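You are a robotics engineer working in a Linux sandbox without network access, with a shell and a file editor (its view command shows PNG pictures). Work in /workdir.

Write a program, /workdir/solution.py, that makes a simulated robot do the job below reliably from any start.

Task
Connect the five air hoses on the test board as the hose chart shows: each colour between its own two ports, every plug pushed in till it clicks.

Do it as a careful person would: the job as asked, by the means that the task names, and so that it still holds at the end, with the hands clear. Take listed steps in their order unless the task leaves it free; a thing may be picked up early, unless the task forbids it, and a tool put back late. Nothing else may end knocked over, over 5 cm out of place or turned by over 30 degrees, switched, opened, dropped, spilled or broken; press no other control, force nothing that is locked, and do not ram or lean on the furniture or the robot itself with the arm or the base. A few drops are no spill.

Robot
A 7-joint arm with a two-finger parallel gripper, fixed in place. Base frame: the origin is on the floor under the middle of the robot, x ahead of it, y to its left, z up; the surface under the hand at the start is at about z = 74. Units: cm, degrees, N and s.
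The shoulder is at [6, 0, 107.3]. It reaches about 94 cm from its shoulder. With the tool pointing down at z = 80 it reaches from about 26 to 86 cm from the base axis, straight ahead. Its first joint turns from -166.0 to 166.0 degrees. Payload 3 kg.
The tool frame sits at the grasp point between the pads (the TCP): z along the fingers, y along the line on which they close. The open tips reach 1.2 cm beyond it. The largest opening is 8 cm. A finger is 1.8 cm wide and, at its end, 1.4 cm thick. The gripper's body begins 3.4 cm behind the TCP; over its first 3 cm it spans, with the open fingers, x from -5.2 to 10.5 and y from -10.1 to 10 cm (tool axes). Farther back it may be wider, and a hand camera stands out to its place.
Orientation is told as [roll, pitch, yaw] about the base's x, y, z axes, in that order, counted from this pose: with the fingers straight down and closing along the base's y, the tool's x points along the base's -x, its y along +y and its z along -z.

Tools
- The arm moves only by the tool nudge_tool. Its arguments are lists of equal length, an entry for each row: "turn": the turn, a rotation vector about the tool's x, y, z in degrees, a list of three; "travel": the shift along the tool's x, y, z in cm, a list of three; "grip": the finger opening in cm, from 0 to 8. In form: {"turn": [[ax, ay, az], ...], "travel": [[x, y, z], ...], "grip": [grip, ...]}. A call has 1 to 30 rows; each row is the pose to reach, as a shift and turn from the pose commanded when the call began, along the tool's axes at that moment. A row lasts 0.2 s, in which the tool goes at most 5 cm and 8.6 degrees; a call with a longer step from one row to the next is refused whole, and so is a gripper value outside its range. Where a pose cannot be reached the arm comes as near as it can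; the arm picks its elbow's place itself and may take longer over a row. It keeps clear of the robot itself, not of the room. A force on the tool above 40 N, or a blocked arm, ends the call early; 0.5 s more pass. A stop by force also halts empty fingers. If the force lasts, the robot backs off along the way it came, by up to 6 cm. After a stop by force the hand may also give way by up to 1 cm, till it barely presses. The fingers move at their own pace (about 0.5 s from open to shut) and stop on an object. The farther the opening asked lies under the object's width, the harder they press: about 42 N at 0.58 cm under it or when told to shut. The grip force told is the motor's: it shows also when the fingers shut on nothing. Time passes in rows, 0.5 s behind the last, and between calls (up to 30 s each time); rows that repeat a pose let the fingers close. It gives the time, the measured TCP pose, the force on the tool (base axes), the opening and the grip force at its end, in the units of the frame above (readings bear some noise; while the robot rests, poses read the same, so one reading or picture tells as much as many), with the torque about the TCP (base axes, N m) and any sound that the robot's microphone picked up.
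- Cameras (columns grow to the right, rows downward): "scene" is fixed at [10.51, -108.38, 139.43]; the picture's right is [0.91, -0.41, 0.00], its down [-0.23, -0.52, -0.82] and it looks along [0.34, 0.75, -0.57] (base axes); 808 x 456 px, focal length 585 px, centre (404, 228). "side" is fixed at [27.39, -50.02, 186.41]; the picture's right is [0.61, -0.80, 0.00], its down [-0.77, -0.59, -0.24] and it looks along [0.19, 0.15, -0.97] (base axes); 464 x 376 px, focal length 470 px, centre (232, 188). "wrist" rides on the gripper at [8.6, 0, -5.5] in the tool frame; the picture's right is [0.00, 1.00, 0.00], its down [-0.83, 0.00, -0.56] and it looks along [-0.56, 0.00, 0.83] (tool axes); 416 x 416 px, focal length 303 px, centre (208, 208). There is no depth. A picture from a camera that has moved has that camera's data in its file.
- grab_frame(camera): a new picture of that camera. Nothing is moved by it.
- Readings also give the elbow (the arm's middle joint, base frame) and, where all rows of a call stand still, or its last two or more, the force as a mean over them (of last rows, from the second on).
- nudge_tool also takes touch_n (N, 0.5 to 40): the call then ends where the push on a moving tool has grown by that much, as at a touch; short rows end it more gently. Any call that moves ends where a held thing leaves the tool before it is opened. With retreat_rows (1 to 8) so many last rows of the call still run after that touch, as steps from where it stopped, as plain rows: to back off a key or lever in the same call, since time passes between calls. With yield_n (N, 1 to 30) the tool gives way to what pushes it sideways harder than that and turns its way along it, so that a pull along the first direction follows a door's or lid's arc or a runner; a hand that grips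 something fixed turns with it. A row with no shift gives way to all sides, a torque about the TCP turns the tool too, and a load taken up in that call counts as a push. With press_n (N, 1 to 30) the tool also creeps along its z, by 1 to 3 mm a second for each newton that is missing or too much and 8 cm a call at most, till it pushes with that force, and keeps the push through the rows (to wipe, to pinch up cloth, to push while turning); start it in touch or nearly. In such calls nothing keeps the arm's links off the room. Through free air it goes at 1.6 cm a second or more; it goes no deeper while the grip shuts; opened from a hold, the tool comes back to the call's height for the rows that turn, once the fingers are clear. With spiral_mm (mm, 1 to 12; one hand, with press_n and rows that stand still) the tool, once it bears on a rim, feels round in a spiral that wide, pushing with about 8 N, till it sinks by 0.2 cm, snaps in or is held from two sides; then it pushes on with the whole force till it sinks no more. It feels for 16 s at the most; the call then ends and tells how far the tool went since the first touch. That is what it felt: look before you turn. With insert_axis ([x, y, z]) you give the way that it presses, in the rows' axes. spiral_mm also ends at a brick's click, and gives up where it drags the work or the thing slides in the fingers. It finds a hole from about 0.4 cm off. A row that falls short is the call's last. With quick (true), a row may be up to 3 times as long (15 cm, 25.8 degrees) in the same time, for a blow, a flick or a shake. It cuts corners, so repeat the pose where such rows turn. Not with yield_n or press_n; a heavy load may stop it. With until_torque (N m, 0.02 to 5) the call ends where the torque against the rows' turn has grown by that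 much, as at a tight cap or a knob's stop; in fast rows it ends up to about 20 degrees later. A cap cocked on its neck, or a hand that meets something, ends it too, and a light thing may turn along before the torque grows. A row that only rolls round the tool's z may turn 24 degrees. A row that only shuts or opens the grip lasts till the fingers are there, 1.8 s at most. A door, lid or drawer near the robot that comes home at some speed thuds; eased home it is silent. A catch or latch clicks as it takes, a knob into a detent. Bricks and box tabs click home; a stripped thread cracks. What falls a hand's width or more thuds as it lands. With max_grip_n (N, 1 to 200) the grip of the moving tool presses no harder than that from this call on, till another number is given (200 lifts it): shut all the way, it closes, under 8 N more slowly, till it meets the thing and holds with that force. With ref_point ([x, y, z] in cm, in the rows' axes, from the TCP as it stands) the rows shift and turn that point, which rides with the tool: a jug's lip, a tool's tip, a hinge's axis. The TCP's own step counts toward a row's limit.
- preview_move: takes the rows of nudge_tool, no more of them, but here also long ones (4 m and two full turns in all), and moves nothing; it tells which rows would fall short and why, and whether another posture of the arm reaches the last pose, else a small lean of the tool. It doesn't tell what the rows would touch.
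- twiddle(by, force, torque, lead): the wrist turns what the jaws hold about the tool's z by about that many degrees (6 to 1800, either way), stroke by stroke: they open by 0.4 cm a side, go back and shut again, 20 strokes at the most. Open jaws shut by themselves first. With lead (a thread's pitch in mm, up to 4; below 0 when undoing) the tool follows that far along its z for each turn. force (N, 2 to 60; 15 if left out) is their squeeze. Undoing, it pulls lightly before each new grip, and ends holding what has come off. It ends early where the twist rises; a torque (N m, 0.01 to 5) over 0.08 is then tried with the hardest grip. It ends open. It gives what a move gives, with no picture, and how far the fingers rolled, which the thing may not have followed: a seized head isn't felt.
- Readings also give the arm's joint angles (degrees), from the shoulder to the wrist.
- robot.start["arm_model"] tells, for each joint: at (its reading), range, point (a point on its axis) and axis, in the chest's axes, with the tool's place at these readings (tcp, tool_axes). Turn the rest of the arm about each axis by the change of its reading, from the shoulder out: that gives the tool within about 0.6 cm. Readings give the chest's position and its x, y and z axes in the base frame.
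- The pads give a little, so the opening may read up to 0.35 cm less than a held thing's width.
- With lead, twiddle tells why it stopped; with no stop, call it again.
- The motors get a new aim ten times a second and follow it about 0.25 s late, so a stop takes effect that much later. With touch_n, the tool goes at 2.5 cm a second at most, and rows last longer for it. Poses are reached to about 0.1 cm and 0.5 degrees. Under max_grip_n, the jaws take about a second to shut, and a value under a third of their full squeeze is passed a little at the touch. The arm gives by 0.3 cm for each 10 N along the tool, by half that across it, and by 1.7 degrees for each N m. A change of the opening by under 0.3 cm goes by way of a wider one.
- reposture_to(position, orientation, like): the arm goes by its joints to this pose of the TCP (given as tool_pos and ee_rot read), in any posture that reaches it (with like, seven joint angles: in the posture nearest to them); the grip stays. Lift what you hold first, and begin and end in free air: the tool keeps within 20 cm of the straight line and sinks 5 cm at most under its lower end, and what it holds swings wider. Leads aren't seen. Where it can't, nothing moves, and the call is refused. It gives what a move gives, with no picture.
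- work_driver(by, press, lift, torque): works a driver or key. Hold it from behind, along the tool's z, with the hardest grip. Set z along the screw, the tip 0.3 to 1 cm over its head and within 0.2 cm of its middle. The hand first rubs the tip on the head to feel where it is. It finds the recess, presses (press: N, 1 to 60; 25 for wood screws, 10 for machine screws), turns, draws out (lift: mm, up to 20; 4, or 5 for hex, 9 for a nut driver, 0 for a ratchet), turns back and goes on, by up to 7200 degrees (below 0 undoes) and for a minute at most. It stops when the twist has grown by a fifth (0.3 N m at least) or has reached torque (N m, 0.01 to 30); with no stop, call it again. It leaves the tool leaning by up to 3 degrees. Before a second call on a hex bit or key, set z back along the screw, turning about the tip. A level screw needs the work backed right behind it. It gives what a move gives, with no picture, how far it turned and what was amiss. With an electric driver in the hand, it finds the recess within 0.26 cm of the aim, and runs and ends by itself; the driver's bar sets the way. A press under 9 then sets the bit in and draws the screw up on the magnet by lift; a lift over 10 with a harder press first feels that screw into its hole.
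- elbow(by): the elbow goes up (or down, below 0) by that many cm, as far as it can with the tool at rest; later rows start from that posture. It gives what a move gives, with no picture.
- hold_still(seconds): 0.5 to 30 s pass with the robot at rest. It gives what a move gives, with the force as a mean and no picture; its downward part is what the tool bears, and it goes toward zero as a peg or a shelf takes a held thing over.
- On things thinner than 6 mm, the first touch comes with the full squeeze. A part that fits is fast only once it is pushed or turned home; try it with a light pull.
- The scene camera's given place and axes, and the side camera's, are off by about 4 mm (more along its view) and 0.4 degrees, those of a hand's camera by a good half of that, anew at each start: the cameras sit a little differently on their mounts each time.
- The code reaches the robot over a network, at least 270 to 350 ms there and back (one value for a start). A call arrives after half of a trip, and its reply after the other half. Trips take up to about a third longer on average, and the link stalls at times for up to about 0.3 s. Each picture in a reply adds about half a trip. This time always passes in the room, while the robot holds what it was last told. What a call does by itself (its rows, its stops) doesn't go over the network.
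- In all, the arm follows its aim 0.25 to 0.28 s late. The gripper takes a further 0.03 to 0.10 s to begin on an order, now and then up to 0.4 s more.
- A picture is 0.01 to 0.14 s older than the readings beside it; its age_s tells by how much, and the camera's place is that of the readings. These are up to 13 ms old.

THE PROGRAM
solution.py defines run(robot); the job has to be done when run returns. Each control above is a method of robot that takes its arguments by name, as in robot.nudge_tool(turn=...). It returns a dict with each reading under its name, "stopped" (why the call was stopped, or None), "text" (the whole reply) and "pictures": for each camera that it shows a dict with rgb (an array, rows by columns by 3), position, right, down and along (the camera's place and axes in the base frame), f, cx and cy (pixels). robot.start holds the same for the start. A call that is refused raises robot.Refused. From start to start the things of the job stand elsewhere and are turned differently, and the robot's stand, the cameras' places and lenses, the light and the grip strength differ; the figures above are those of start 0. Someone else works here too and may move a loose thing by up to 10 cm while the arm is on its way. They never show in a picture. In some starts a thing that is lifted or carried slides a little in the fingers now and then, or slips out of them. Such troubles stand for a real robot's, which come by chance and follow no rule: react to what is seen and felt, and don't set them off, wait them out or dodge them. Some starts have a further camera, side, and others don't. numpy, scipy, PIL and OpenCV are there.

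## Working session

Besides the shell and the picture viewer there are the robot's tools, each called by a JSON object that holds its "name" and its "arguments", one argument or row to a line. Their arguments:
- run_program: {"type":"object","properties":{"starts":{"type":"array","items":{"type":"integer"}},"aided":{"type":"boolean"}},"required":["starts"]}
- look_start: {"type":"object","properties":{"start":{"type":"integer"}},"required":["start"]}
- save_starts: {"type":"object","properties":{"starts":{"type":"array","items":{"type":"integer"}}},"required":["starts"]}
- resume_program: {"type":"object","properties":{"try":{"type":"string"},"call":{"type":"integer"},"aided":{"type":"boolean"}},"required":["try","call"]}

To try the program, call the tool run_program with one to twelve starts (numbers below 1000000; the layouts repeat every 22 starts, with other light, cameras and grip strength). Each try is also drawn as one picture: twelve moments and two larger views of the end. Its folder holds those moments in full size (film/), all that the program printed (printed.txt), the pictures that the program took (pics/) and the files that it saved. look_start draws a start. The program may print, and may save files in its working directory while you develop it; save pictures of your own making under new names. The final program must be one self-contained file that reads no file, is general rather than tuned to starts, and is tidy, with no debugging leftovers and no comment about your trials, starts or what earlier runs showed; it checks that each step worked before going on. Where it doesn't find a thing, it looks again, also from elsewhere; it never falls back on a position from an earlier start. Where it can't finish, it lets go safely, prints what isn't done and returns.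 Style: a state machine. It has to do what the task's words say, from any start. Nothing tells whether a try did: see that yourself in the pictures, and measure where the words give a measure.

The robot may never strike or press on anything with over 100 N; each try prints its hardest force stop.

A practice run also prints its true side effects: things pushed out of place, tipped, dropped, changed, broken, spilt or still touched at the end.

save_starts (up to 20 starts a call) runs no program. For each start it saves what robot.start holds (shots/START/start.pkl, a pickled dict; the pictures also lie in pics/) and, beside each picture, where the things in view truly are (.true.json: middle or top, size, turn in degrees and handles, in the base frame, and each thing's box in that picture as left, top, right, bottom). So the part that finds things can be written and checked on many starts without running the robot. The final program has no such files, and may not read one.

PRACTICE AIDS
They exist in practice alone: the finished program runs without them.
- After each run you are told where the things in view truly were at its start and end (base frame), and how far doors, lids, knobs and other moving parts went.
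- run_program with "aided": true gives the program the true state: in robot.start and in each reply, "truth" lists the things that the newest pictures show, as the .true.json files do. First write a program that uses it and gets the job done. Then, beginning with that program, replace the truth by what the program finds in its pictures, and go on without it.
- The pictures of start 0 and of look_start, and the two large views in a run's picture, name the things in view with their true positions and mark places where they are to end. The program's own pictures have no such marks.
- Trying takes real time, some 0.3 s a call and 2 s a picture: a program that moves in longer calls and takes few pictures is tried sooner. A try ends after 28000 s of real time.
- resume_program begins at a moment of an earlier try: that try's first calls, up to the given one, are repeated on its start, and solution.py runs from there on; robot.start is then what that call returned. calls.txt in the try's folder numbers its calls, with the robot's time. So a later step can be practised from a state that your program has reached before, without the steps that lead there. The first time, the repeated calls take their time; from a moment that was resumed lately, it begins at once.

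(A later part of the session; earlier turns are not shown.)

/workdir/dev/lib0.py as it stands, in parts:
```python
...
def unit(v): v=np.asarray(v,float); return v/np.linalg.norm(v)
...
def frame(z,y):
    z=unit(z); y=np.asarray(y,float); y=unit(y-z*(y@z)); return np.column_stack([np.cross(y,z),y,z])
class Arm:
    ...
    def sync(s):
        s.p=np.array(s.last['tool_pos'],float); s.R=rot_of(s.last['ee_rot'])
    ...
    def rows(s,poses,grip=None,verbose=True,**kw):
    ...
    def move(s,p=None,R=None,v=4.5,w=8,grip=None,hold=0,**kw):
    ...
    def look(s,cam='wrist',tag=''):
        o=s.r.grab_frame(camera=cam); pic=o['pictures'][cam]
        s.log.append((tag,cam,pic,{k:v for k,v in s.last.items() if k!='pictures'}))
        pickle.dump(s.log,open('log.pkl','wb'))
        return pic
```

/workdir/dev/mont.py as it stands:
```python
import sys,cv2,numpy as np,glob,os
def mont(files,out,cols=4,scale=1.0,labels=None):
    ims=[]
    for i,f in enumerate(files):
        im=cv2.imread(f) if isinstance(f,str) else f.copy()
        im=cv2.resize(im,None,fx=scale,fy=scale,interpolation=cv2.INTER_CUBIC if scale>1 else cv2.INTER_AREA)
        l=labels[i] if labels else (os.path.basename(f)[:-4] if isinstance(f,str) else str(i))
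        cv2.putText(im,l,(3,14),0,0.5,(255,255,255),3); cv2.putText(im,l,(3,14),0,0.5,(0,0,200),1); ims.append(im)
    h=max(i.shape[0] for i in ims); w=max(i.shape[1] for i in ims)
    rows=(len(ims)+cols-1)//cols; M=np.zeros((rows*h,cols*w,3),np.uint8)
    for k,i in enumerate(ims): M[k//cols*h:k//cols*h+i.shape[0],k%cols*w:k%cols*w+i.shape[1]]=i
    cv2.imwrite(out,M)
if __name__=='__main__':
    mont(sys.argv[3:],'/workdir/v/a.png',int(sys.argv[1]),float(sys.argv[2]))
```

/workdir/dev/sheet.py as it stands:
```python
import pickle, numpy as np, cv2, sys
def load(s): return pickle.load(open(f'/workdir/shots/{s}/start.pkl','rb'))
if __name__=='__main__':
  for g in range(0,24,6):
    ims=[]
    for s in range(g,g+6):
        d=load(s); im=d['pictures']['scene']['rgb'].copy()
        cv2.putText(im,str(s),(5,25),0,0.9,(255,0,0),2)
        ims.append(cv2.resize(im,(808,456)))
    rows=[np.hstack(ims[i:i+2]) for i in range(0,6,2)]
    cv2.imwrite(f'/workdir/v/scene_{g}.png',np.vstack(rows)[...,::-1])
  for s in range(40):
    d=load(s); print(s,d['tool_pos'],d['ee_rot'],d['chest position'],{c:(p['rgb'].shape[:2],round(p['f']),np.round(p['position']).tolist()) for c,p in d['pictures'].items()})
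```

View /workdir/v/a.png

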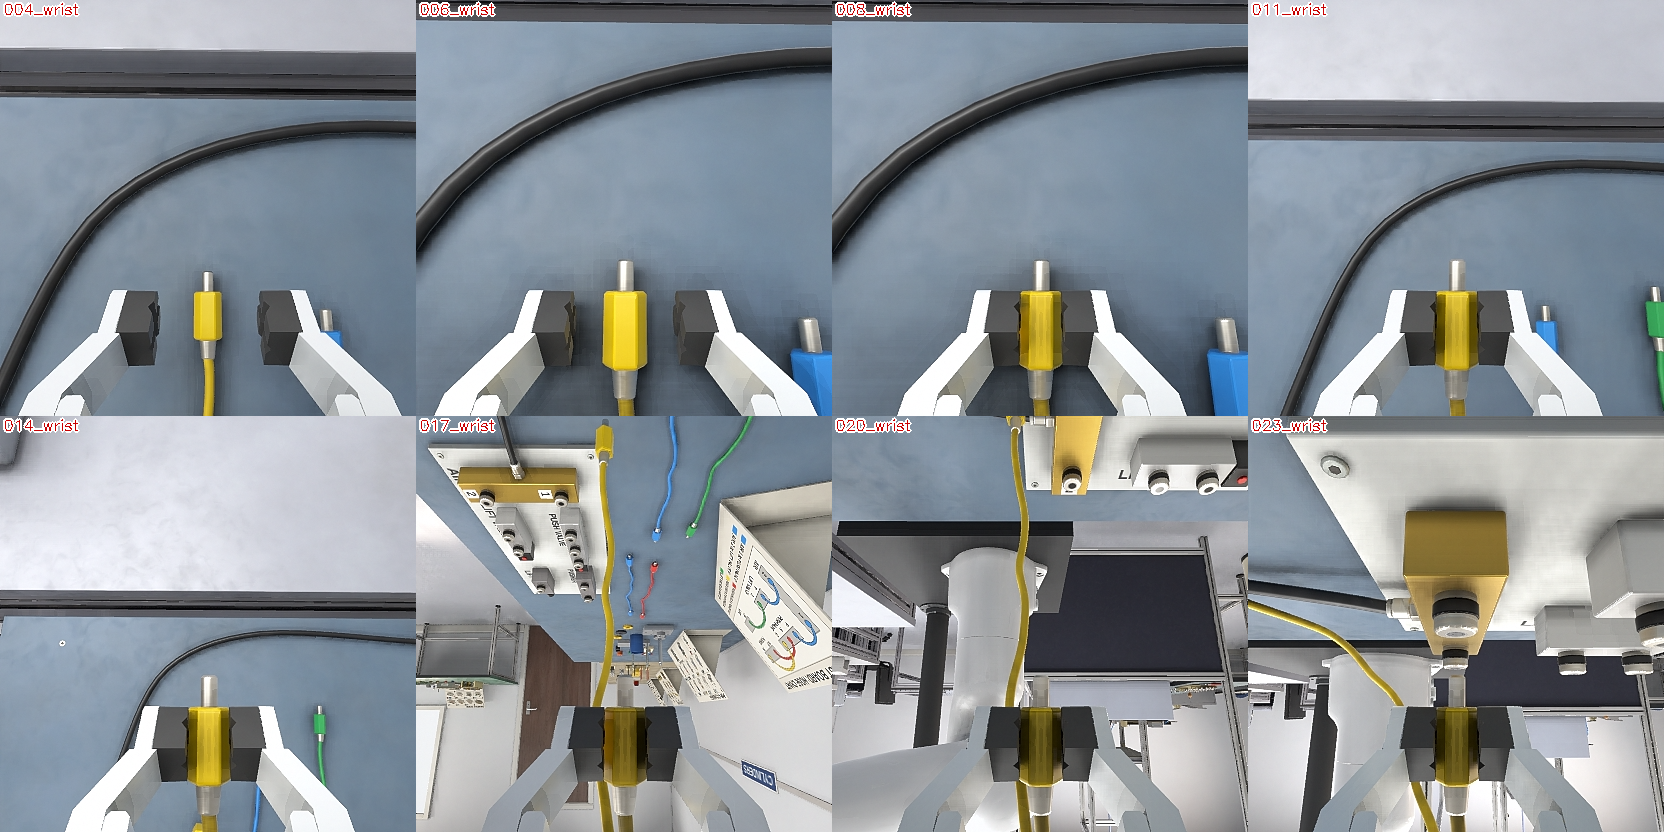

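View /workdir/v/b.png

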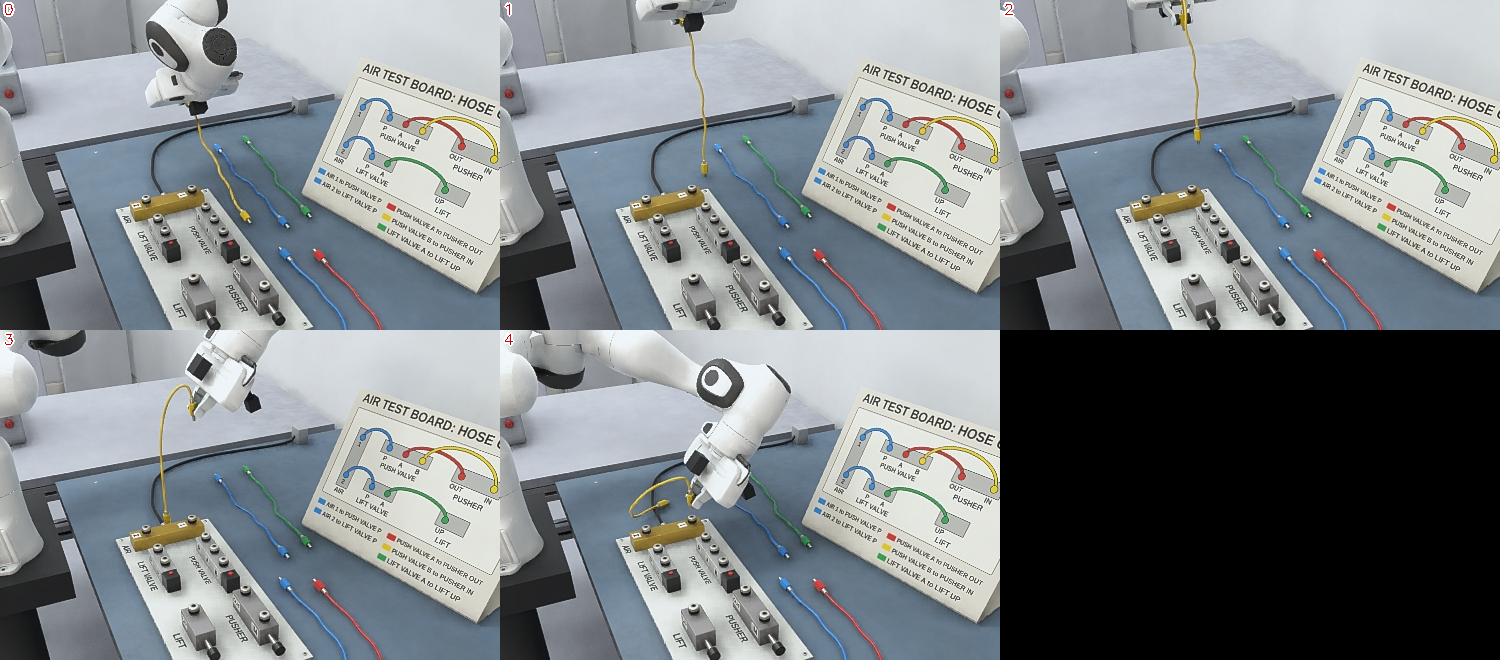

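```bash
cd /workdir
cat > dev/board0.py <<'E'
import numpy as np,cv2,pickle,time
from sheet import load
from mont import mont
from scipy.optimize import minimize
def ortho(p,z,x0=-30,x1=90,y0=-80,y1=90,s=1.0):
    X,Y=np.meshgrid(np.arange(x0,x1,1/s),np.arange(y0,y1,1/s))
    P=np.stack([X,Y,np.full_like(X,z)],-1)-p['position']; d=np.maximum(P@p['along'],1e-3)
    u=(P@p['right']/d*p['f']+p['cx']-.5).astype('f4'); v=(P@p['down']/d*p['f']+p['cy']-.5).astype('f4')
    return cv2.remap(cv2.GaussianBlur(p['rgb'],(0,0),1.2),u,v,cv2.INTER_LINEAR)
def find(p):
    lo=ortho(p,74.6).astype('f4'); hi=ortho(p,77.2).astype('f4')
    g=lo.mean(2); br=(lo[...,2]-lo[...,0])/(g+10)
    table=np.clip((br-0.05)/0.15,0,1)*(g>30)*(g<190); white=np.clip((g-120)/50,0,1)*(1-table)
    gold=np.clip(((hi[...,0]-hi[...,2])/(hi.mean(2)+10)-0.4)/0.3,0,1)*(hi[...,1]>0.55*hi[...,0])
    best=(-9,)
    V,U=np.mgrid[-32:33,-32:33]
    for yaw in range(0,360,3):
        c,s=np.cos(np.radians(yaw)),np.sin(np.radians(yaw)); X=c*U+s*V; Y=-s*U+c*V
        d=np.maximum(abs(X)-10,abs(Y)-23)
        k=lambda m:(m/m.sum()).astype('f4')
        sc=cv2.filter2D(white-table,-1,k((d<0)&(d>-2.5))*.5)+cv2.filter2D(table-white,-1,k((d>0)&(d<2.5))*.5)+cv2.filter2D(gold.astype('f4'),-1,k((abs(X+.5)<7)&(abs(Y-18.5)<1.6)))
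        j,i=np.unravel_index(sc.argmax(),sc.shape)
        if sc[j,i]>best[0]: best=(sc[j,i],i-30,j-80,yaw)
    return best
if __name__=='__main__':
    out={}
    for s in range(40):
        t=time.time(); b=find(load(s)['pictures']['scene']); c,sn=np.cos(np.radians(b[3])),np.sin(np.radians(b[3])); d=np.array([6-b[1],-b[2]])
        print(s,np.round(b,2),'shoulder',np.round([c*d[0]+sn*d[1],-sn*d[0]+c*d[1]]),round(time.time()-t,2)); out[s]=b
    pickle.dump(out,open('boards.pkl','wb'))
E
cd dev; python3 board0.py
```

```text
0 [  1.54  36.   -31.     0.  ] shoulder [-30.  31.] 0.45
1 [ 1.56 35.   30.   45.  ] shoulder [-42.  -1.] 0.44
2 [  1.52  37.   -21.     0.  ] shoulder [-31.  21.] 0.44
3 [ 1.49 28.   38.   45.  ] shoulder [-42. -11.] 0.44
4 [ 1.57 50.   16.   45.  ] shoulder [-42.  20.] 0.44
5 [ 1.44 24.   42.   90.  ] shoulder [-42.  18.] 0.45
6 [ 1.42 42.   23.   45.  ] shoulder [-42.   9.] 0.45
7 [  1.63  36.   -25.     0.  ] shoulder [-30.  25.] 0.45
8 [ 1.43 30.   42.   90.  ] shoulder [-42.  24.] 0.45
9 [ 1.49 38.   29.   45.  ] shoulder [-43.   2.] 0.45
10 [ 1.37 33.   41.   90.  ] shoulder [-41.  27.] 0.45
11 [  1.12  37.   -25.     0.  ] shoulder [-31.  25.] 0.45
12 [ 1.52 43.   21.   45.  ] shoulder [-41.  11.] 0.46
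13 [  1.56  38.   -24.     0.  ] shoulder [-32.  24.] 0.46
14 [ 1.44 33.   41.   90.  ] shoulder [-41.  27.] 0.46
15 [ 1.51 28.   41.   90.  ] shoulder [-41.  22.] 0.45
16 [  1.51  36.   -36.     0.  ] shoulder [-30.  36.] 0.45
17 [ 1.59 42.   24.   45.  ] shoulder [-42.   8.] 0.45
18 [ 1.32 27.   41.   90.  ] shoulder [-41.  21.] 0.45
19 [ 1.46 31.   41.   90.  ] shoulder [-41.  25.] 0.46
20 [ 1.5 24.  42.  90. ] shoulder [-42.  18.] 0.46
21 [ 1.4 37.  29.  45. ] shoulder [-42.   1.] 0.46
22 [  1.38  37.   -31.     0.  ] shoulder [-31.  31.] 0.46
23 [ 1.37 36.   28.   45.  ] shoulder [-41.   1.] 0.46
24 [  1.54  37.   -21.     0.  ] shoulder [-31.  21.] 0.46
25 [ 1.44 27.   39.   45.  ] shoulder [-42. -13.] 0.46
26 [ 1.53 52.   16.   45.  ] shoulder [-44.  21.] 0.46
27 [ 1.54 25.   41.   90.  ] shoulder [-41.  19.] 0.45
28 [ 1.52 44.   21.   45.  ] shoulder [-42.  12.] 0.44
29 [  1.57  36.   -26.     0.  ] shoulder [-30.  26.] 0.45
30 [ 1.5 31.  42.  90. ] shoulder [-42.  25.] 0.45
31 [ 1.22 36.   31.   48.  ] shoulder [-43.   2.] 0.45
32 [ 1.53 32.   42.   90.  ] shoulder [-42.  26.] 0.46
33 [  1.3  37.  -26.    0. ] shoulder [-31.  26.] 0.46
34 [ 1.35 42.   24.   48.  ] shoulder [-42.  11.] 0.46
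35 [  1.52  36.   -22.     0.  ] shoulder [-30.  22.] 0.46
36 [ 1.54 29.   41.   90.  ] shoulder [-41.  23.] 0.46
37 [ 1.5 25.  41.  90. ] shoulder [-41.  19.] 0.48
38 [  1.61  36.   -37.     0.  ] shoulder [-30.  37.] 0.47
39 [ 1.36 43.   23.   45.  ] shoulder [-42.  10.] 0.47
```

```bash
cd /workdir
cat > dev/kin0.py <<'E'
import numpy as np
from scipy.spatial.transform import Rotation as Rot
from lib0 import *
SH=np.array([6,0,107.3])
LIM=np.array([[-164.0, 164.0], [-99.0, 99.0], [-164.0, 164.0], [6.0, 174.0], [-164.0, 164.0], [-33.0, 179.0], [-209.0, 119.0]])
# zero posture (arm straight up), axes and points relative to the shoulder
AX=np.array([[0,0,1],[0,1,0],[0,0,1],[0,1,0],[0,0,1],[0,1,0],[0,0,1.]])
PT=np.array([[0,0,0],[0,0,0],[0,0,31.6],[8.25,0,31.6],[0,0,70],[0,0,70],[-8.8,0,70.]])
def rotm(ax,a):
    return Rot.from_rotvec(np.asarray(a)[...,None]*ax).as_matrix()
def fk(q):
    q=np.radians(q); R=np.eye(3); p=SH.copy(); prev=np.zeros(3); P=[];A=[]
    for i in range(7):
        p=p+R@(PT[i]-prev); prev=PT[i]; P.append(p); A.append(R@AX[i]); R=R@rotm(AX[i],q[i])
    return p+R@[0,0,20.7],R,np.array(P),np.array(A)
if __name__=='__main__':
    p,R,P,A=fk([-26.48, -39.31, -6.74, 157.49, -4.84, 61.73, -29.4]); print(np.round(p,2),np.round(R,3),np.round(P-[0,0,107.3],2),np.round(A,3),sep='\n')
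    for q,t in [([-114.2, -88.3, 98.3, 125.8, 58.8, 102.3, 118.4],0),([-26.5, 33.8, 27.8, 136.6, 68.3, 37.8, 22.8],0)]: print(np.round(fk(q)[0],2))
E
cd dev; python3 kin0.py
```

```text
[ 33.49 -18.2  105.28]
[[-1.  0. -0.]
 [ 0.  1.  0.]
 [ 0.  0. -1.]]
[[  6.     0.     0.  ]
 [  6.     0.     0.  ]
 [-11.92   8.93  24.45]
 [ -6.68   5.23  29.64]
 [ 25.83 -13.89  18.68]
 [ 25.83 -13.89  18.68]
 [ 33.5  -18.21  18.68]]
[[ 0.     0.     1.   ]
 [ 0.446  0.895  0.   ]
 [-0.567  0.282  0.774]
 [ 0.524  0.848  0.074]
 [ 0.767 -0.432 -0.474]
 [ 0.491  0.871  0.   ]
 [-0.     0.    -1.   ]]
[ 42.42 -11.08  82.82]
[49.11 11.93 75.54]
```

```bash
cd /workdir; cat >> dev/kin0.py <<'E'
def Ry(a): return rotm(np.array([0,1.,0]),a)
def Rz(a): return rotm(np.array([0,0,1.]),a)
def ik(p,R,step=6):
    q7=np.radians(np.arange(-207,119,step,dtype=float)); R6=R@Rz(-q7)
    v=p-R6@np.array([-8.8,0,20.7])-SH; D=np.linalg.norm(v,axis=1)
    l1,l2=np.hypot(8.25,31.6),np.hypot(8.25,38.4); c=(D**2-l1**2-l2**2)/(2*l1*l2); ok=abs(c)<1
    q7,R6,v,c=q7[ok],R6[ok],v[ok],c[ok]
    if not len(c): return np.zeros((0,7))
    q4=np.arccos(c)+np.arctan2(8.25,31.6)+np.arctan2(8.25,38.4)
    v4=Ry(-q4)@np.array([8.25,0,31.6])+[-8.25,0,38.4]; v6=np.einsum('nij,ni->nj',R6,v)
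    s=-v6[:,1]/v4[:,0]; ok=abs(s)<1; q7,R6,q4,v4,v6,s=[x[ok] for x in (q7,R6,q4,v4,v6,s)]
    if not len(s): return np.zeros((0,7))
    out=[]
    for q5 in (np.arcsin(s),np.pi-np.arcsin(s)):
        q6=np.arctan2(v4[:,0]*np.cos(q5),v4[:,2])-np.arctan2(v6[:,0],v6[:,2])
        R3=R6@Ry(-q6)@Rz(-q5)@Ry(-q4)
        for sg in (1,-1):
            q2=sg*np.arccos(np.clip(R3[:,2,2],-1,1)); q1=np.arctan2(sg*R3[:,1,2],sg*R3[:,0,2]); q3=np.arctan2(sg*R3[:,2,1],-sg*R3[:,2,0])
            Q=np.degrees(np.column_stack([q1,q2,q3,q4,q5,q6,q7])); Q[:,[0,2,4,5]]=(Q[:,[0,2,4,5]]+180)%360-180; out.append(Q)
    Q=np.vstack(out); return Q[margin(Q)>0]
def margin(Q): return np.minimum(Q-LIM[:,0],LIM[:,1]-Q).min(-1)
UP=np.array([0,0,1.])
def tool(a,n,th=40):
    th=np.radians(th); a=unit(a); n=unit(n-a*(a@n)); z=a*np.cos(th)-n*np.sin(th); x=a*np.sin(th)+n*np.cos(th)
    return np.column_stack([x,np.cross(z,x),z])
PORTS=dict(AIR1=(5,18.5,4.83),AIR2=(-4.5,18.5,4.83),PP=(5,10.5,5.23),PA=(5,6,5.23),PB=(5,1.5,5.23),LP=(-4.5,10.5,5.23),LA=(-4.5,6,5.23),OUT=(5,-8.3,5.63),IN=(5,-15.7,5.63),UP=(-4.5,-9.3,5.63))
def hdir(d): return np.array([np.cos(np.radians(d)),np.sin(np.radians(d)),0])
E
sed -i '/^if __name__/,/print(np.round(fk(q)\[0\],2))/d' dev/kin0.py
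cat > dev/k1.py <<'E'
from kin0 import *
q=[-26.5, 33.8, 27.8, 136.6, 68.3, 37.8, 21]; p,R,_,_=fk(q); Q=ik(p,R); print(Q[np.abs(Q-q).sum(1).argmin()])
for (bx,by,yaw) in [(36.5,-36,0),(36.5,-21,0),(28,38,45),(50,16,45),(32,41.5,90)]:
    B=Rz(np.radians(yaw)); o=np.array([bx,by,74])
    print('board',bx,by,yaw); print('     '+' '.join('%4d'%h for h in range(-180,180,20)))
    for k in ['AIR2','AIR1','LP','LA','PB','UP','IN']:
        row=[]
        for h in range(-180,180,20):
            hv=B@hdir(h); Q=ik(o+B@PORTS[k]+UP*1.3+hv*0.95,tool(-UP,hv))
            Q=Q[(abs(Q[:,4])<100)&(abs(Q[:,2])<110)]
            row.append('%4d'%margin(Q).max() if len(Q) else '   .')
        print('%-4s'%k,' '.join(row))
E
cd dev; python3 k1.py
```

```text
[-26.5  33.8  27.8 136.6  68.3  37.8  21. ]
board 36.5 -36 0
     -180 -160 -140 -120 -100  -80  -60  -40  -20    0   20   40   60   80  100  120  140  160
AIR2    .    8   12   19   26   29   34   36   36   34   31   24   15   10    1    .    .    .
AIR1    .   11   22   28   37   40   45   49   50   44   38   26   28   23   21    .    .    .
LP      6   16   23   31   35   39   43   45   44   38   32   25   18   16    .    .    .    .
LA     15   22   31   37   41   46   50   50   44   38   26   27   21   22    .    .    .    .
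PB     19   37   45   52   58   56   51   44   38   32   20   28   37   34   10    .    .    .
UP     41   48   56   62   56   50   44   38   32   20   26   37   37   17    .    .    .   18
IN     59   61   56   50   43   36   32   26   20    8   20   31   38   37   14    4    8   56
board 36.5 -21 0
     -180 -160 -140 -120 -100  -80  -60  -40  -20    0   20   40   60   80  100  120  140  160
AIR2    .    .    .    2    8   15   20   23   26   28   27   23   18   11    4    2    .    .
AIR1    .    .    5   16   22   30   33   38   42   44   43   39   32   24   17   16    .    .
LP      .    .    4   10   17   21   25   29   31   30   27   22   15    7    9    .    .    .
LA      .    3    7   15   23   26   30   33   33   33   29   23   15    8    3    .    .    .
PB      .   15   24   31   38   43   48   51   50   44   37   26   29   23   25    .    .    .
UP     16   23   30   38   42   46   50   50   44   37   26   27   22   22    .    .    .    .
IN     38   40   49   56   62   56   50   44   38   27   20   30   38   35   10    .    .    3
board 28 38 45
     -180 -160 -140 -120 -100  -80  -60  -40  -20    0   20   40   60   80  100  120  140  160
AIR2   11    .    .    .   15   35   42   50   55   58   53   47   40   32   20   16    8    6
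AIR1   13    .    .    9   40   51   59   60   56   50   44   38   32   22   17   19   20   23
LP      .    .    .    .   28   30   37   44   49   54   54   48   40   32   23   10    7   20
LA      .    .    .    3   23   28   36   42   46   51   53   47   38   32   21    8    8   12
PB      .    .    0   37   36   45   51   58   56   51   44   38   32   20   22   25   26    9
UP      .    .    3   17   23   31   36   40   45   48   47   44   32   20   18   15    7    .
IN      .    .   19   35   42   49   55   58   53   46   38   32   20   31   34   31    8    .
board 50 16 45
     -180 -160 -140 -120 -100  -80  -60  -40  -20    0   20   40   60   80  100  120  140  160
AIR2    .    .    6   19   24   32   37   41   46   48   47   38   32   23   19   18    3    .
AIR1    .    .   14   34   40   48   53   59   54   49   42   32   26   26   34   31   11    .
LP      .    .   20   22   31   37   41   46   49   50   44   32   26   25   21   11    .    .
LA      .    8   22   28   36   40   45   49   52   45   38   32   28   25   21    8    .    .
PB      .   17   38   45   54   60   56   51   44   38   32   20   26   38   35   15    .    .
UP     11   32   38   47   53   59   56   50   44   35   26   26   36   32   16    .    .    .
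IN     39   52   59   60   55   49   44   38   32   26   14   21   32   41   37    9    0    5
board 32 41.5 90
     -180 -160 -140 -120 -100  -80  -60  -40  -20    0   20   40   60   80  100  120  140  160
AIR2    .    .   14   21   28   34   38   43   47   47   44   38   26   14    2   10    .    .
AIR1    .    1   32   35   42   50   55   56   50   44   38   32   20    8    8    9    3    .
LP      .    9   22   28   37   40   46   50   50   44   38   27   14    8    7    4    .    .
LA      .   17   27   33   40   45   50   54   50   44   33   26   13   14   22    .    .    .
PB      6   36   43   51   59   60   55   50   44   35   26   20   25   27   30   10    .    .
UP     39   39   47   55   62   56   50   44   38   32   20   27   37   35   13    .    .    1
IN     39   60   60   54   48   41   35   32   26   20   13   24   32   42   36    9    4   12
```

```bash
cd /workdir
cat > solution.py <<'E'
import sys; sys.path.insert(0,'/workdir/dev')
from kin0 import *
def tr(o):
    for t in o.get('truth',[]):
        if 'yellow' in t['name']: print('   ',t)
def run(robot):
    A=Arm(robot); A.grip=0
    print(robot.start.keys()); tr(robot.start)
    port=np.array([41.57,-10.98,78.83]); h=np.array([1.,0,0])
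    R=tool(-UP,h); ax=(R.T@-UP).tolist()
    A.move(port+UP*2.9+h*0.95,R); A.look()
    for k in range(11):
        o=A.move(A.p-UP*0.2,hold=3); print(o['tool_pos'],o.get('mean force'),[l for l in o['text'].split('\n') if 'sound' in l or 'click' in l],[k for k in o if 'sound' in k])
        if o['mean force'][2]>25: break
    print(o['text']); A.look(); o=robot.grab_frame(camera='scene'); tr(o)
    for k in range(5):
        o=A.move(A.p+UP*0.2,hold=3); print(o['tool_pos'],o.get('mean force'))
        if o['mean force'][2]<-5: break
    A.move(grip=3,hold=3); A.move(A.p-A.R[:,2]*8); A.look(); o=robot.grab_frame(camera='scene'); tr(o)
    A.move(A.p+UP*15); o=robot.grab_frame(camera='scene'); tr(o)
E
```

```text
(no output)
```

{"name": "resume_program", "arguments": {
  "try": "005_start0",
  "call": 23,
  "aided": true
}}

```text
start 0: the program ran to its end; ended at 60 s after 25 calls; force stops 0; side effects: none; picture: runs/006_start0/film.png
truly, at the start (base frame, cm): blue air hose middle [51.7, -51.4, 74.4]; blue hose plug middle [51.0, -34.0, 74.6], turned 2.0 degrees; blue hose plug middle [52.4, -68.8, 74.6], turned 2.0 degrees; blue air hose middle [55.5, -7.2, 74.4]; blue hose plug middle [55.5, 10.2, 74.6], turned 0.0 degrees; blue hose plug middle [55.5, -24.6, 74.6], turned 0.0 degrees; red air hose middle [56.4, -54.5, 74.4]; red hose plug middle [56.4, -37.1, 74.6], turned 0.0 degrees; red hose plug middle [56.4, -71.9, 74.6], turned 0.0 degrees; yellow air hose middle [49.3, -5.3, 74.4]; yellow hose plug middle [49.1, 12.1, 74.6], turned 1.0 degrees; yellow hose plug middle [49.5, -22.7, 74.6], turned 1.0 degrees; green air hose middle [62.4, -5.8, 74.4]; green hose plug middle [63.6, 11.5, 74.6], turned -4.0 degrees; green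 hose plug middle [61.3, -23.2, 74.6], turned -4.0 degrees
truly, at the end (base frame, cm): blue air hose middle [51.7, -51.4, 74.4]; blue hose plug middle [51.0, -34.0, 74.6], turned 2.0 degrees; blue hose plug middle [52.4, -68.8, 74.6], turned 2.0 degrees; blue air hose middle [55.5, -7.2, 74.4]; blue hose plug middle [55.5, 10.2, 74.6], turned 0.0 degrees; blue hose plug middle [55.5, -24.6, 74.6], turned 0.0 degrees; red air hose middle [56.4, -54.5, 74.4]; red hose plug middle [56.4, -37.1, 74.6], turned 0.0 degrees; red hose plug middle [56.4, -71.9, 74.6], turned 0.0 degrees; yellow air hose middle [34.2, -8.7, 82.2]; yellow hose plug middle [41.6, -11.0, 80.0], turned -148.0 degrees; yellow hose plug middle [39.7, -5.5, 75.1], turned 110.0 degrees; green air hose middle [62.4, -5.8, 74.4]; green hose plug middle [63.6, 11.5, 74.6], turned -4.0 degrees; green hose plug middle [61.3, -23.2, 74.6], turned -4.0 degrees; hose chart middle [78.9, -33.7, 87.3], turned -74.0 degrees
re': [34.2, -8.6, 82.2], 'corners': [[29.1, -7.3, 80.3], [28.6, -9.1, 83.4], [41.7, -11.1, 83.3], [37.7, -5.5, 75.9]], 'top_z': 86.1}
    {'name': 'yellow hose plug', 'centre': [41.6, -11.0, 80.0], 'size': [1.5, 1.3, 4.4], 'yaw': -148.0, 'tilt': 3, 'foot_top_z': [77.7, 82.2]}
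    {'name': 'yellow hose plug', 'centre': [39.7, -5.5, 75.1], 'size': [1.5, 1.3, 4.4], 'yaw': 110.0, 'tilt': 67, 'foot_top_z': [73.3, 76.9]}
t 48.9 err [-0.05 -0.01  0.36] [-0.15  0.4  -0.07] F [-6.8, -0.1, 14.5] w 1.39 stop None q [-114.5, -91.9, 100.6, 124.4, 62.5, 102.8, 118.8] []
[42.47, -10.99, 80.09] [-6.91, -0.38, 13.91]
t 50.5 err [-0.05 -0.01  0.16] [-0.15  0.3   0.03] F [-5.4, -1.2, 6.6] w 1.39 stop None q [-114.4, -91.8, 100.6, 124.6, 62.6, 102.8, 118.8] []
[42.47, -10.99, 80.09] [-5.3, -0.7, 7.65]
t 52.1 err [-0.06 -0.01 -0.04] [-0.15  0.2   0.03] F [-4.9, -0.9, 1.8] w 1.39 stop None q [-114.4, -91.8, 100.6, 124.7, 62.7, 102.7, 118.7] []
[42.46, -10.99, 80.09] [-4.74, -1.42, 1.37]
t 53.7 err [-0.06 -0.01 -0.23] [-0.08  0.   -0.04] F [-2.3, -2.0, -5.5] w 1.39 stop None q [-114.3, -91.7, 100.6, 124.8, 62.7, 102.6, 118.7] []
[42.46, -10.99, 80.1] [-2.97, -2.1, -5.23]
t 55.8 err [-0.06 -0.01 -0.23] [-0.08 -0.    0.06] F [-1.0, 0.3, -0.5] w 2.98 stop None q [-114.3, -91.7, 100.6, 124.8, 62.8, 102.5, 118.6] []
t 57.0 err [ 0.16 -0.03 -0.04] [-0.15  0.    0.03] F [0.7, 0.3, -0.6] w 2.98 stop None q [-119.9, -92.8, 91.5, 114.6, 58.8, 111.6, 118.8] []
    {'name': 'yellow air hose', 'centre': [34.2, -8.7, 82.2], 'corners': [[29.1, -7.3, 80.2], [28.6, -9.1, 83.3], [41.6, -11.1, 83.3], [37.7, -5.5, 75.9]], 'top_z': 86.0}
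    {'name': 'yellow hose plug', 'centre': [41.6, -11.0, 80.0], 'size': [1.5, 1.3, 4.4], 'yaw': -148.0, 'tilt': 2, 'foot_top_z': [77.7, 82.2]}
    {'name': 'yellow hose plug', 'centre': [39.7, -5.5, 75.1], 'size': [1.5, 1.3, 4.4], 'yaw': 110.0, 'tilt': 67, 'foot_top_z': [73.3, 76.9]}
t 59.8 err [0.03 0.01 0.05] [-0.08 -0.1   0.06] F [0.7, 0.5, 0.2] w 2.98 stop None q [-121.3, -83.7, 78.3, 110.5, 43.5, 119.6, 114.2] []
    {'name': 'yellow air hose', 'centre': [34.2, -8.7, 82.2], 'corners': [[29.1, -7.3, 80.2], [28.6, -9.1, 83.3], [41.6, -11.1, 83.3], [37.7, -5.5, 75.9]], 'top_z': 86.0}
    {'name': 'yellow hose plug', 'centre': [41.6, -11.0, 80.0], 'size': [1.5, 1.3, 4.4], 'yaw': -148.0, 'tilt': 2, 'foot_top_z': [77.7, 82.2]}
    {'name': 'yellow hose plug', 'centre': [39.7, -5.5, 75.1], 'size': [1.5, 1.3, 4.4], 'yaw': 110.0, 'tilt': 67, 'foot_top_z': [73.3, 76.9]}
```

```bash
cd /workdir; grep -v "^t \|'name'" runs/006_start0/printed.txt | cut -c1-250 | head -40; python3 - <<'E'
import glob,cv2,numpy as np
from dev.mont import mont
d='runs/006_start0/pics/'
mont([cv2.imread(f) for f in sorted(glob.glob(d+'*wrist.png'))[-3:]]+[cv2.resize(cv2.imread(f)[100:308,230:438],None,fx=2,fy=2) for f in sorted(glob.glob(d+'*scene.png'))[-3:]],'v/a.png',3,1)
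E
```

```text
dict_keys(['stopped', 'text', 'time', 'tool_pos', 'ee_rot', 'ft_force', 'moment', 'gripper_width', 'grip_force', 'joint angles', 'elbow', 'chest position', 'chest axes', 'taken', 'truth', 'pictures', 'arm_model'])
[42.49, -10.98, 81.49] [-0.11, 0.14, -0.14] [] []
[42.43, -10.97, 81.31] [0.11, 0.07, -0.34] [] []
[42.44, -10.96, 81.11] [-1.39, -0.18, 1.76] [] []
[42.43, -10.97, 80.95] [-3.62, -1.09, 2.56] [] []
[42.42, -10.99, 80.83] [-4.59, -0.97, 4.58] [] []
[42.41, -10.97, 80.65] [-4.96, -0.77, 5.71] [] []
[42.41, -10.97, 80.57] [-5.35, -0.53, 8.28] [] []
[42.44, -10.98, 80.48] [-5.35, 0.01, 11.28] [] []
[42.46, -10.99, 80.16] [-6.03, -0.38, 9.01] [] []
[42.47, -10.99, 80.09] [-6.87, -0.38, 12.03] [] []
[42.47, -10.99, 80.09] [-7.49, 0.04, 17.21] [] []
time: 46.2
tool_pos: [42.47, -10.99, 80.09]
ee_rot: [0.2, -40.5, 179.8]
ft_force: [-6.8, -0.3, 17.3]
mean force: [-7.49, 0.04, 17.21]
moment: [0.05, 0.23, -0.01]
gripper_width: 1.39
grip_force: 42.1
joint angles: [-114.5, -91.9, 100.6, 124.4, 62.5, 102.9, 118.8]
elbow: [26.61, 25.39, 104.55]
joints allow a turn about the tool's z of: [0.0, -360.0]
chest position: [-0.04, 0.0, 107.31]
chest axes: [[1.0, 0.0, 0.0004], [0.0, 1.0, -0.0001], [-0.0004, 0.0001, 1.0]]
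[42.47, -10.99, 80.09] [-6.91, -0.38, 13.91]
[42.47, -10.99, 80.09] [-5.3, -0.7, 7.65]
[42.46, -10.99, 80.09] [-4.74, -1.42, 1.37]
[42.46, -10.99, 80.1] [-2.97, -2.1, -5.23]
```

View /workdir/v/a.png

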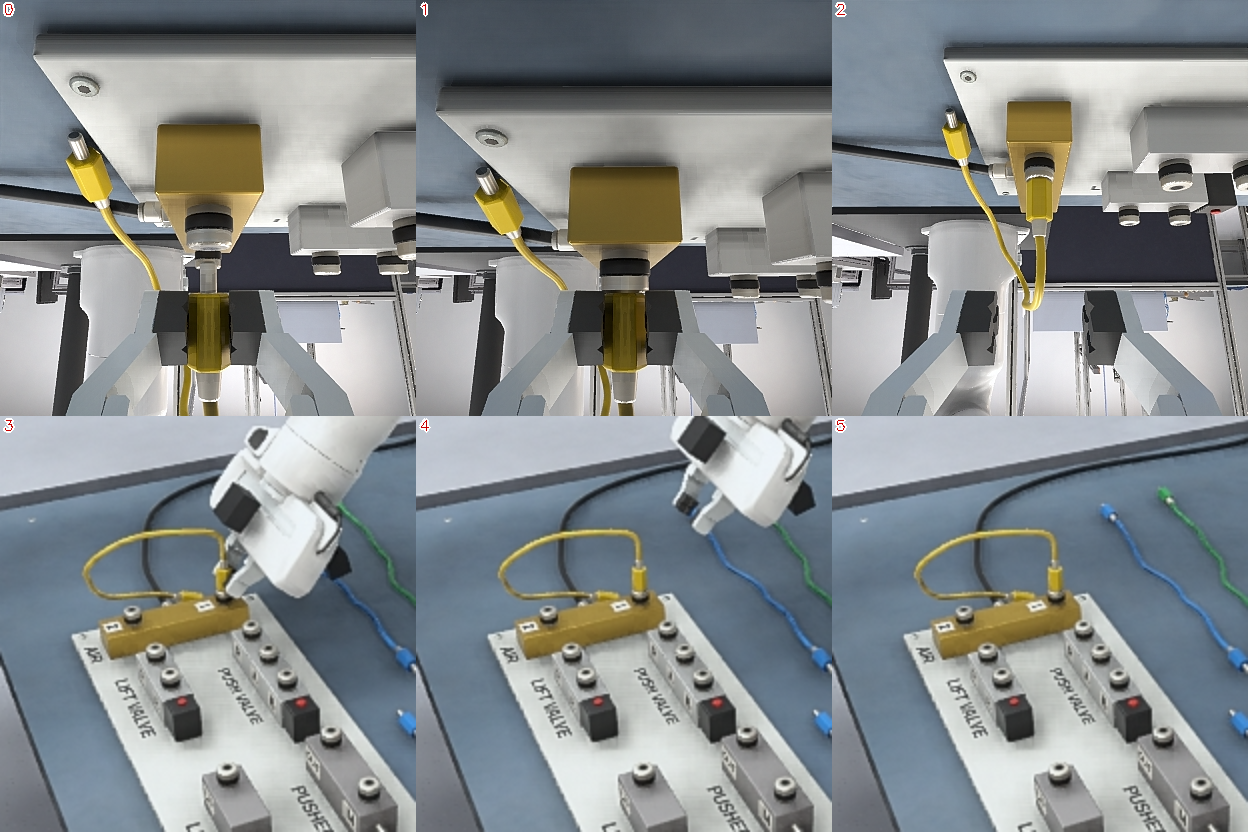

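```bash
cd /workdir; cat > solution.py <<'E'
import sys; sys.path.insert(0,'/workdir/dev')
from kin0 import *
STD={'time','tool_pos','ee_rot','ft_force','moment','gripper_width','grip_force','joint angles','elbow','chest position','chest axes',"joints allow a turn about the tool's z of",'mean force','truth'}
def extra(o): return [l[:200] for l in o['text'].split('\n') if l.split(':')[0] not in STD]
def run(robot):
    A=Arm(robot); A.grip=0
    port=np.array([41.57,-10.98,78.83]); h=np.array([1.,0,0])
    R=tool(-UP,h); ax=(R.T@-UP).tolist()
    A.move(port+UP*2.7+h*0.85,R,verbose=False)
    for k in range(16):
        o=A.move(A.p-UP*0.15,hold=3,verbose=False); print(o['tool_pos'],o.get('mean force'),extra(o))
        if o['mean force'][2]>30: break
    for k in range(14):
        o=A.move(A.p+UP*0.2,hold=3,verbose=False); print(o['tool_pos'],o.get('mean force'),extra(o))
E
```

```text
(no output)
```

{"name": "resume_program", "arguments": {
  "try": "005_start0",
  "call": 23
}}

```text
start 0: the program ran to its end; ended at 77 s after 31 calls; force stops 0; side effects: test hose3 a is still touched; picture: runs/007_start0/film.png
truly, at the start (base frame, cm): blue air hose middle [51.7, -51.4, 74.4]; blue hose plug middle [51.0, -34.0, 74.6], turned 2.0 degrees; blue hose plug middle [52.4, -68.8, 74.6], turned 2.0 degrees; blue air hose middle [55.5, -7.2, 74.4]; blue hose plug middle [55.5, 10.2, 74.6], turned 0.0 degrees; blue hose plug middle [55.5, -24.6, 74.6], turned 0.0 degrees; red air hose middle [56.4, -54.5, 74.4]; red hose plug middle [56.4, -37.1, 74.6], turned 0.0 degrees; red hose plug middle [56.4, -71.9, 74.6], turned 0.0 degrees; yellow air hose middle [49.3, -5.3, 74.4]; yellow hose plug middle [49.1, 12.1, 74.6], turned 1.0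 degrees; yellow hose plug middle [49.5, -22.7, 74.6], turned 1.0 degrees; green air hose middle [62.4, -5.8, 74.4]; green hose plug middle [63.6, 11.5, 74.6], turned -4.0 degrees; green hose plug middle [61.3, -23.2, 74.6], turned -4.0 degrees
truly, at the end (base frame, cm): blue air hose middle [51.7, -51.4, 74.4]; blue hose plug middle [51.0, -34.0, 74.6], turned 2.0 degrees; blue hose plug middle [52.4, -68.8, 74.6], turned 2.0 degrees; blue air hose middle [55.5, -7.2, 74.4]; blue hose plug middle [55.5, -24.6, 74.6], turned 0.0 degrees; red air hose middle [56.4, -54.5, 74.4]; red hose plug middle [56.4, -37.1, 74.6], turned 0.0 degrees; red hose plug middle [56.4, -71.9, 74.6], turned 0.0 degrees; yellow air hose middle [34.1, -8.5, 83.0]; yellow hose plug middle [41.6, -11.0, 81.9], turned -149.0 degrees; yellow hose plug middle [39.6, -5.5, 75.1], turned 109.0 degrees; green air hose middle [62.4, -5.8, 74.4]; green hose plug middle [61.3, -23.2, 74.6], turned -4.0 degrees; hose chart middle [78.9, -33.7, 87.3], turned -74.0 degrees
[42.34, -10.93, 81.37] [-0.01, -0.32, -0.01] []
[42.35, -10.9, 81.21] [-0.59, -0.08, 0.2] []
[42.34, -11.0, 81.09] [-2.93, -1.11, 1.69] []
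[42.32, -10.99, 80.93] [-3.52, -1.07, 2.75] []
[42.34, -10.99, 80.84] [-4.12, -0.82, 4.04] []
[42.32, -10.98, 80.74] [-4.02, -0.48, 3.78] []
[42.32, -10.99, 80.68] [-4.45, -0.34, 5.67] []
[42.35, -10.99, 80.58] [-5.05, -0.13, 7.93] []
[42.34, -10.99, 80.49] [-5.16, 0.24, 10.52] []
[42.34, -10.98, 80.24] [-5.36, -0.34, 9.15] []
[42.35, -10.98, 80.12] [-5.4, -0.2, 9.05] ['heard: snap']
[42.37, -11.01, 80.09] [-5.96, 0.32, 11.95] []
[42.39, -11.01, 80.08] [-5.92, -0.04, 15.97] []
[42.39, -11.01, 80.07] [-7.24, -0.03, 20.15] []
[42.4, -11.01, 80.07] [-8.26, 1.02, 25.51] []
[42.41, -10.99, 80.01] [-8.05, 1.32, 27.07] []
[42.41, -10.99, 80.01] [-7.66, 0.66, 23.03] []
[42.41, -10.99, 80.01] [-6.53, 0.3, 16.69] []
[42.41, -10.99, 80.02] [-5.04, -0.05, 10.46] []
[42.41, -10.99, 80.02] [-4.03, -0.79, 4.16] []
[42.41, -10.99, 80.02] [-3.55, -1.52, -2.04] []
[42.4, -10.99, 80.03] [-2.47, -2.01, -8.33] []
[42.39, -10.97, 80.2] [-1.71, -1.94, -9.23] []
[42.4, -10.98, 80.55] [-2.64, -1.62, -5.42] []
[42.42, -11.0, 80.92] [-3.07, -1.34, -0.95] ['heard: pop']
[42.55, -10.94, 81.11] [0.08, 0.01, -0.29] []
[42.54, -10.94, 81.31] [0.05, -0.2, 0.24] []
[42.53, -10.94, 81.51] [0.09, 0.12, -0.1] []
[42.48, -10.95, 81.64] [0.32, -0.12, -0.27] []
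[42.47, -10.95, 81.93] [0.02, -0.1, -0.08] []
```

```bash
cd /workdir
cat > dev/exp1.py <<'E'
from kin0 import *
STD={'time','tool_pos','ee_rot','ft_force','moment','gripper_width','grip_force','joint angles','elbow','chest position','chest axes',"joints allow a turn about the tool's z of",'mean force','truth'}
def extra(o): return [l[:200] for l in o['text'].split('\n') if l.split(':')[0] not in STD]
class X(Arm):
    O=np.array([36.57,-29.49,74.]); yaw=0
    def pose(s,k):
        c=s.O+Rz(np.radians(s.yaw))@np.array(k[:3],float); w,b=k[3]+s.yaw,np.radians(k[4]); h=hdir(w)
        a=h*np.cos(b)-UP*np.sin(b); n=UP*np.cos(b)+h*np.sin(b)
        return c+n*0.92-a*0.2,tool(a,n)
    def path(s,K,grip=None,v=3.5,w=7,**kw):
        P=[]
        for k in K:
            k=np.array(k,float); d=k-s.k
            n=int(np.ceil(max(np.linalg.norm(d[:3])/v,np.hypot(d[3],d[4])/w,1)))
            P+=[s.pose(s.k+d*i/n) for i in range(1,n+1)]; s.k=k
        for i in range(0,len(P),30): o=s.rows(P[i:i+30],grip,**kw)
        if extra(o): print(extra(o))
    def pick(s,c,w):
        s.path([[*s.k[:2],max(s.k[2],24),s.k[3],50],[c[0],c[1],24,w,50],[c[0],c[1],6,w,0]],grip=3.2); s.look()
        s.path([[*c[:2],c[2],w,0]],v=2); s.move(grip=0,hold=3,verbose=False)
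    def insert(s):
        s.look(); o=s.r.nudge_tool(turn=[[0,0,0]]*3,travel=[[0,0,0]]*3,grip=[0]*3,press_n=16,spiral_mm=4,insert_axis=(s.R.T@-UP).tolist())
        s.last=o; print(o['time'],o['tool_pos'],o['ft_force'],extra(o)); s.sync()
        s.move(grip=3,hold=2); s.move(s.p-s.R[:,2]*7); s.k[:3]+=Rz(np.radians(-s.yaw))@(-s.R[:,2]*7)-UP*1.5; s.look(); s.path([s.k+[0,0,12,0,0]]); s.look('scene');s.look('side')
    def plugs(s,col):
        o=s.r.grab_frame(camera='side'); T=[t for t in o['truth'] if t['name']==col+' hose plug']; print(T); return T
E
cat > solution.py <<'E'
import sys; sys.path.insert(0,'/workdir/dev')
from exp1 import *
def run(robot):
    A=X(robot); A.k=np.array([-3,11,31,-180,50.]); A.move(*A.pose(A.k))
    A.pick([61.3-36.57,-23.2+29.49,0.65],-94)
    P=np.array(PORTS['UP'])
    A.path([[22,10,15,-94,10],[18,15,34,-90,50],[0,-30,36,-30,50],[-4.5,-36,27,0,70],[-4.5,-24,14,0,90],[P[0],P[1],P[2]+6,0,90],[P[0],P[1],P[2]+2.7,0,90]])
    A.insert()
    T=[t for t in A.plugs('green') if t['tilt']>45][0]; c=np.array(T['centre'])-A.O; w=(T['yaw']+90+180)%180-180
    A.pick(c,w); P2=np.array(PORTS['LA'])
    A.path([[c[0],c[1]+3,6,w,10],[2,-22,14,-70,50],[8,-9,16,-30,60],[2,3,15,0,80],[P2[0],P2[1],P2[2]+6,0,90],[P2[0],P2[1],P2[2]+2.7,0,90]])
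    A.insert()
    # blue 2
    A.pick([55.5-36.57,10.2+29.49,0.65],-270)
    P=np.array(PORTS['AIR2'])
    A.path([[19,35,15,-270,10],[15,30,35,-270,50],[0,40,36,-30,50],[-4.5,45,27,0,70],[-4.5,33,14,0,90],[P[0],P[1],P[2]+6,0,90],[P[0],P[1],P[2]+2.7,0,90]])
    A.insert()
    T=[t for t in A.plugs('blue') if t['tilt']>45 and t['centre'][1]>-15][0]; c=np.array(T['centre'])-A.O; w=(T['yaw']+90)%180-360
    A.pick(c,w); P2=np.array(PORTS['LP'])
    A.path([[c[0],c[1]-3,6,w,10],[-6,31,15,-250,50],[-11,20,18,-150,50],[-6,11,16,-50,60],[P2[0],P2[1],P2[2]+6,0,90],[P2[0],P2[1],P2[2]+2.7,0,90]])
    A.insert()
E
```

```text
(no output)
```

{"name": "run_program", "arguments": {
  "starts": [0],
  "aided": true
}}

```text
start 0: the program crashed; ended at 37 s after 13 calls; force stops 1, the hardest at 40 N; side effects: none; picture: runs/008_start0/film.png
truly, at the start (base frame, cm): blue air hose middle [51.7, -51.4, 74.4]; blue hose plug middle [51.0, -34.0, 74.6], turned 2.0 degrees; blue hose plug middle [52.4, -68.8, 74.6], turned 2.0 degrees; blue air hose middle [55.5, -7.2, 74.4]; blue hose plug middle [55.5, 10.2, 74.6], turned 0.0 degrees; blue hose plug middle [55.5, -24.6, 74.6], turned 0.0 degrees; red air hose middle [56.4, -54.5, 74.4]; red hose plug middle [56.4, -37.1, 74.6], turned 0.0 degrees; red hose plug middle [56.4, -71.9, 74.6], turned 0.0 degrees; yellow air hose middle [49.3, -5.3, 74.4]; yellow hose plug middle [49.1, 12.1, 74.6], turned 1.0 degrees; yellow hose plug middle [49.5, -22.7, 74.6], turned 1.0 degrees; green air hose middle [62.4, -5.8, 74.4]; green hose plug middle [63.6, 11.5, 74.6], turned -4.0 degrees; green hose plug middle [61.3, -23.2, 74.6], turned -4.0 degrees
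truly, at the end (base frame, cm): blue air hose middle [51.7, -51.4, 74.4]; blue hose plug middle [51.0, -34.0, 74.6], turned 2.0 degrees; blue hose plug middle [52.4, -68.8, 74.6], turned 2.0 degrees; blue air hose middle [55.5, -7.2, 74.4]; blue hose plug middle [55.5, 10.2, 74.6], turned 0.0 degrees; blue hose plug middle [55.5, -24.6, 74.6], turned 0.0 degrees; red air hose middle [56.4, -54.5, 74.4]; red hose plug middle [56.4, -37.1, 74.6], turned 0.0 degrees; red hose plug middle [56.4, -71.9, 74.6], turned 0.0 degrees; yellow air hose middle [49.3, -5.3, 74.4]; yellow hose plug middle [49.1, 12.1, 74.6], turned 1.0 degrees; yellow hose plug middle [49.5, -22.7, 74.6], turned 1.0 degrees; green air hose middle [32.4, -68.1, 75.1]; green hose plug middle [17.0, -60.6, 73.6], turned 76.0 degrees; green hose plug middle [47.9, -73.0, 74.7], turned -69.0 degrees; buffer ring middle [52.0, -86.5, 74.4], turned -90.0 degrees
he hardest at 40 N', 'stopped in row 22: the force on the tool passed its limit at 40 N (the readings are from after the stop); the commanded pose is now the measured one']
t 8.7 err [ 0.07  0.01 -0.01] [-0.   -0.06 -0.22] F [-0.9, -1.5, 2.9] w 3.17 stop None q [15.7, 48.2, -30.7, 112.1, -53.9, 35.0, -43.5] []
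['stops so far: 1, the hardest at 40 N']
t 18.5 err [0.47 0.81 1.08] [-0.08 -2.27 -3.75] F [0.6, -0.3, -0.1] w 1.38 stop None q [-104.3, 72.9, 94.3, 67.0, -82.5, 113.3, -208.6] []
t 19.5 err [  0.97 -25.02  21.44] [ -1.88 -25.25  -8.36] F [-0.7, -1.0, 0.0] w 1.38 stop None q [-104.2, 74.7, 96.5, 67.1, -85.3, 114.7, -208.8] []
['out of reach, approached as far as the arm can: row 1 (row 1: joint 7 at its end (1 is at the shoulder); short by 1.8 cm and 6.0 degrees)', 'stops so far: 1, the hardest at 40 N']
32.8 [37.36, -64.34, 96.77] [1.3, -0.4, -0.2] ['stops so far: 1, the hardest at 40 N']
t 35.2 err [-0.13 -0.04 -0.01] [0. 0. 0.] F [-0.3, -0.4, 0.3] w 2.96 stop None q [-100.3, 78.3, 90.5, 65.5, -86.2, 108.4, -207.2] []
t 36.4 err [-1.15  0.01 -3.42] [-0.05 -0.3  -0.5 ] F [-0.2, -0.3, 0.8] w 2.96 stop None q [-97.0, 76.9, 92.6, 60.3, -86.7, 111.5, -208.7] []
Traceback (most recent call last):
  File "solution.py", line 8, in run
    A.insert()
    ~~~~~~~~^^
  File "/workdir/dev/exp1.py", line 24, in insert
    s.move(grip=3,hold=2); s.move(s.p-s.R[:,2]*7); s.k[:3]+=Rz(np.radians(-s.yaw))@(-s.R[:,2]*7)-UP*1.5; s.look(); s.path([s.k+[0,0,12,0,0]]); s.look('scene');s.look('side')
                                                                                                                   ~~~~~~^^^^^^^^^^^^^^^^^^^^
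  File "/workdir/dev/exp1.py", line 16, in path
    for i in range(0,len(P),30): o=s.rows(P[i:i+30],grip,**kw)
                                   ~~~~~~^^^^^^^^^^^^^^^^^^^^^
  File "/workdir/dev/lib0.py", line 18, in rows
    s.last=s.r.nudge_tool(turn=turn,travel=trav,grip=[s.grip]*len(poses),**kw)
           ~~~~~~~~~~~~~~^^^^^^^^^^^^^^^^^^^^^^^^^^^^^^^^^^^^^^^^^^^^^^^^^^^^^
Refused: row 1 steps farther than a row can; nothing moved
```

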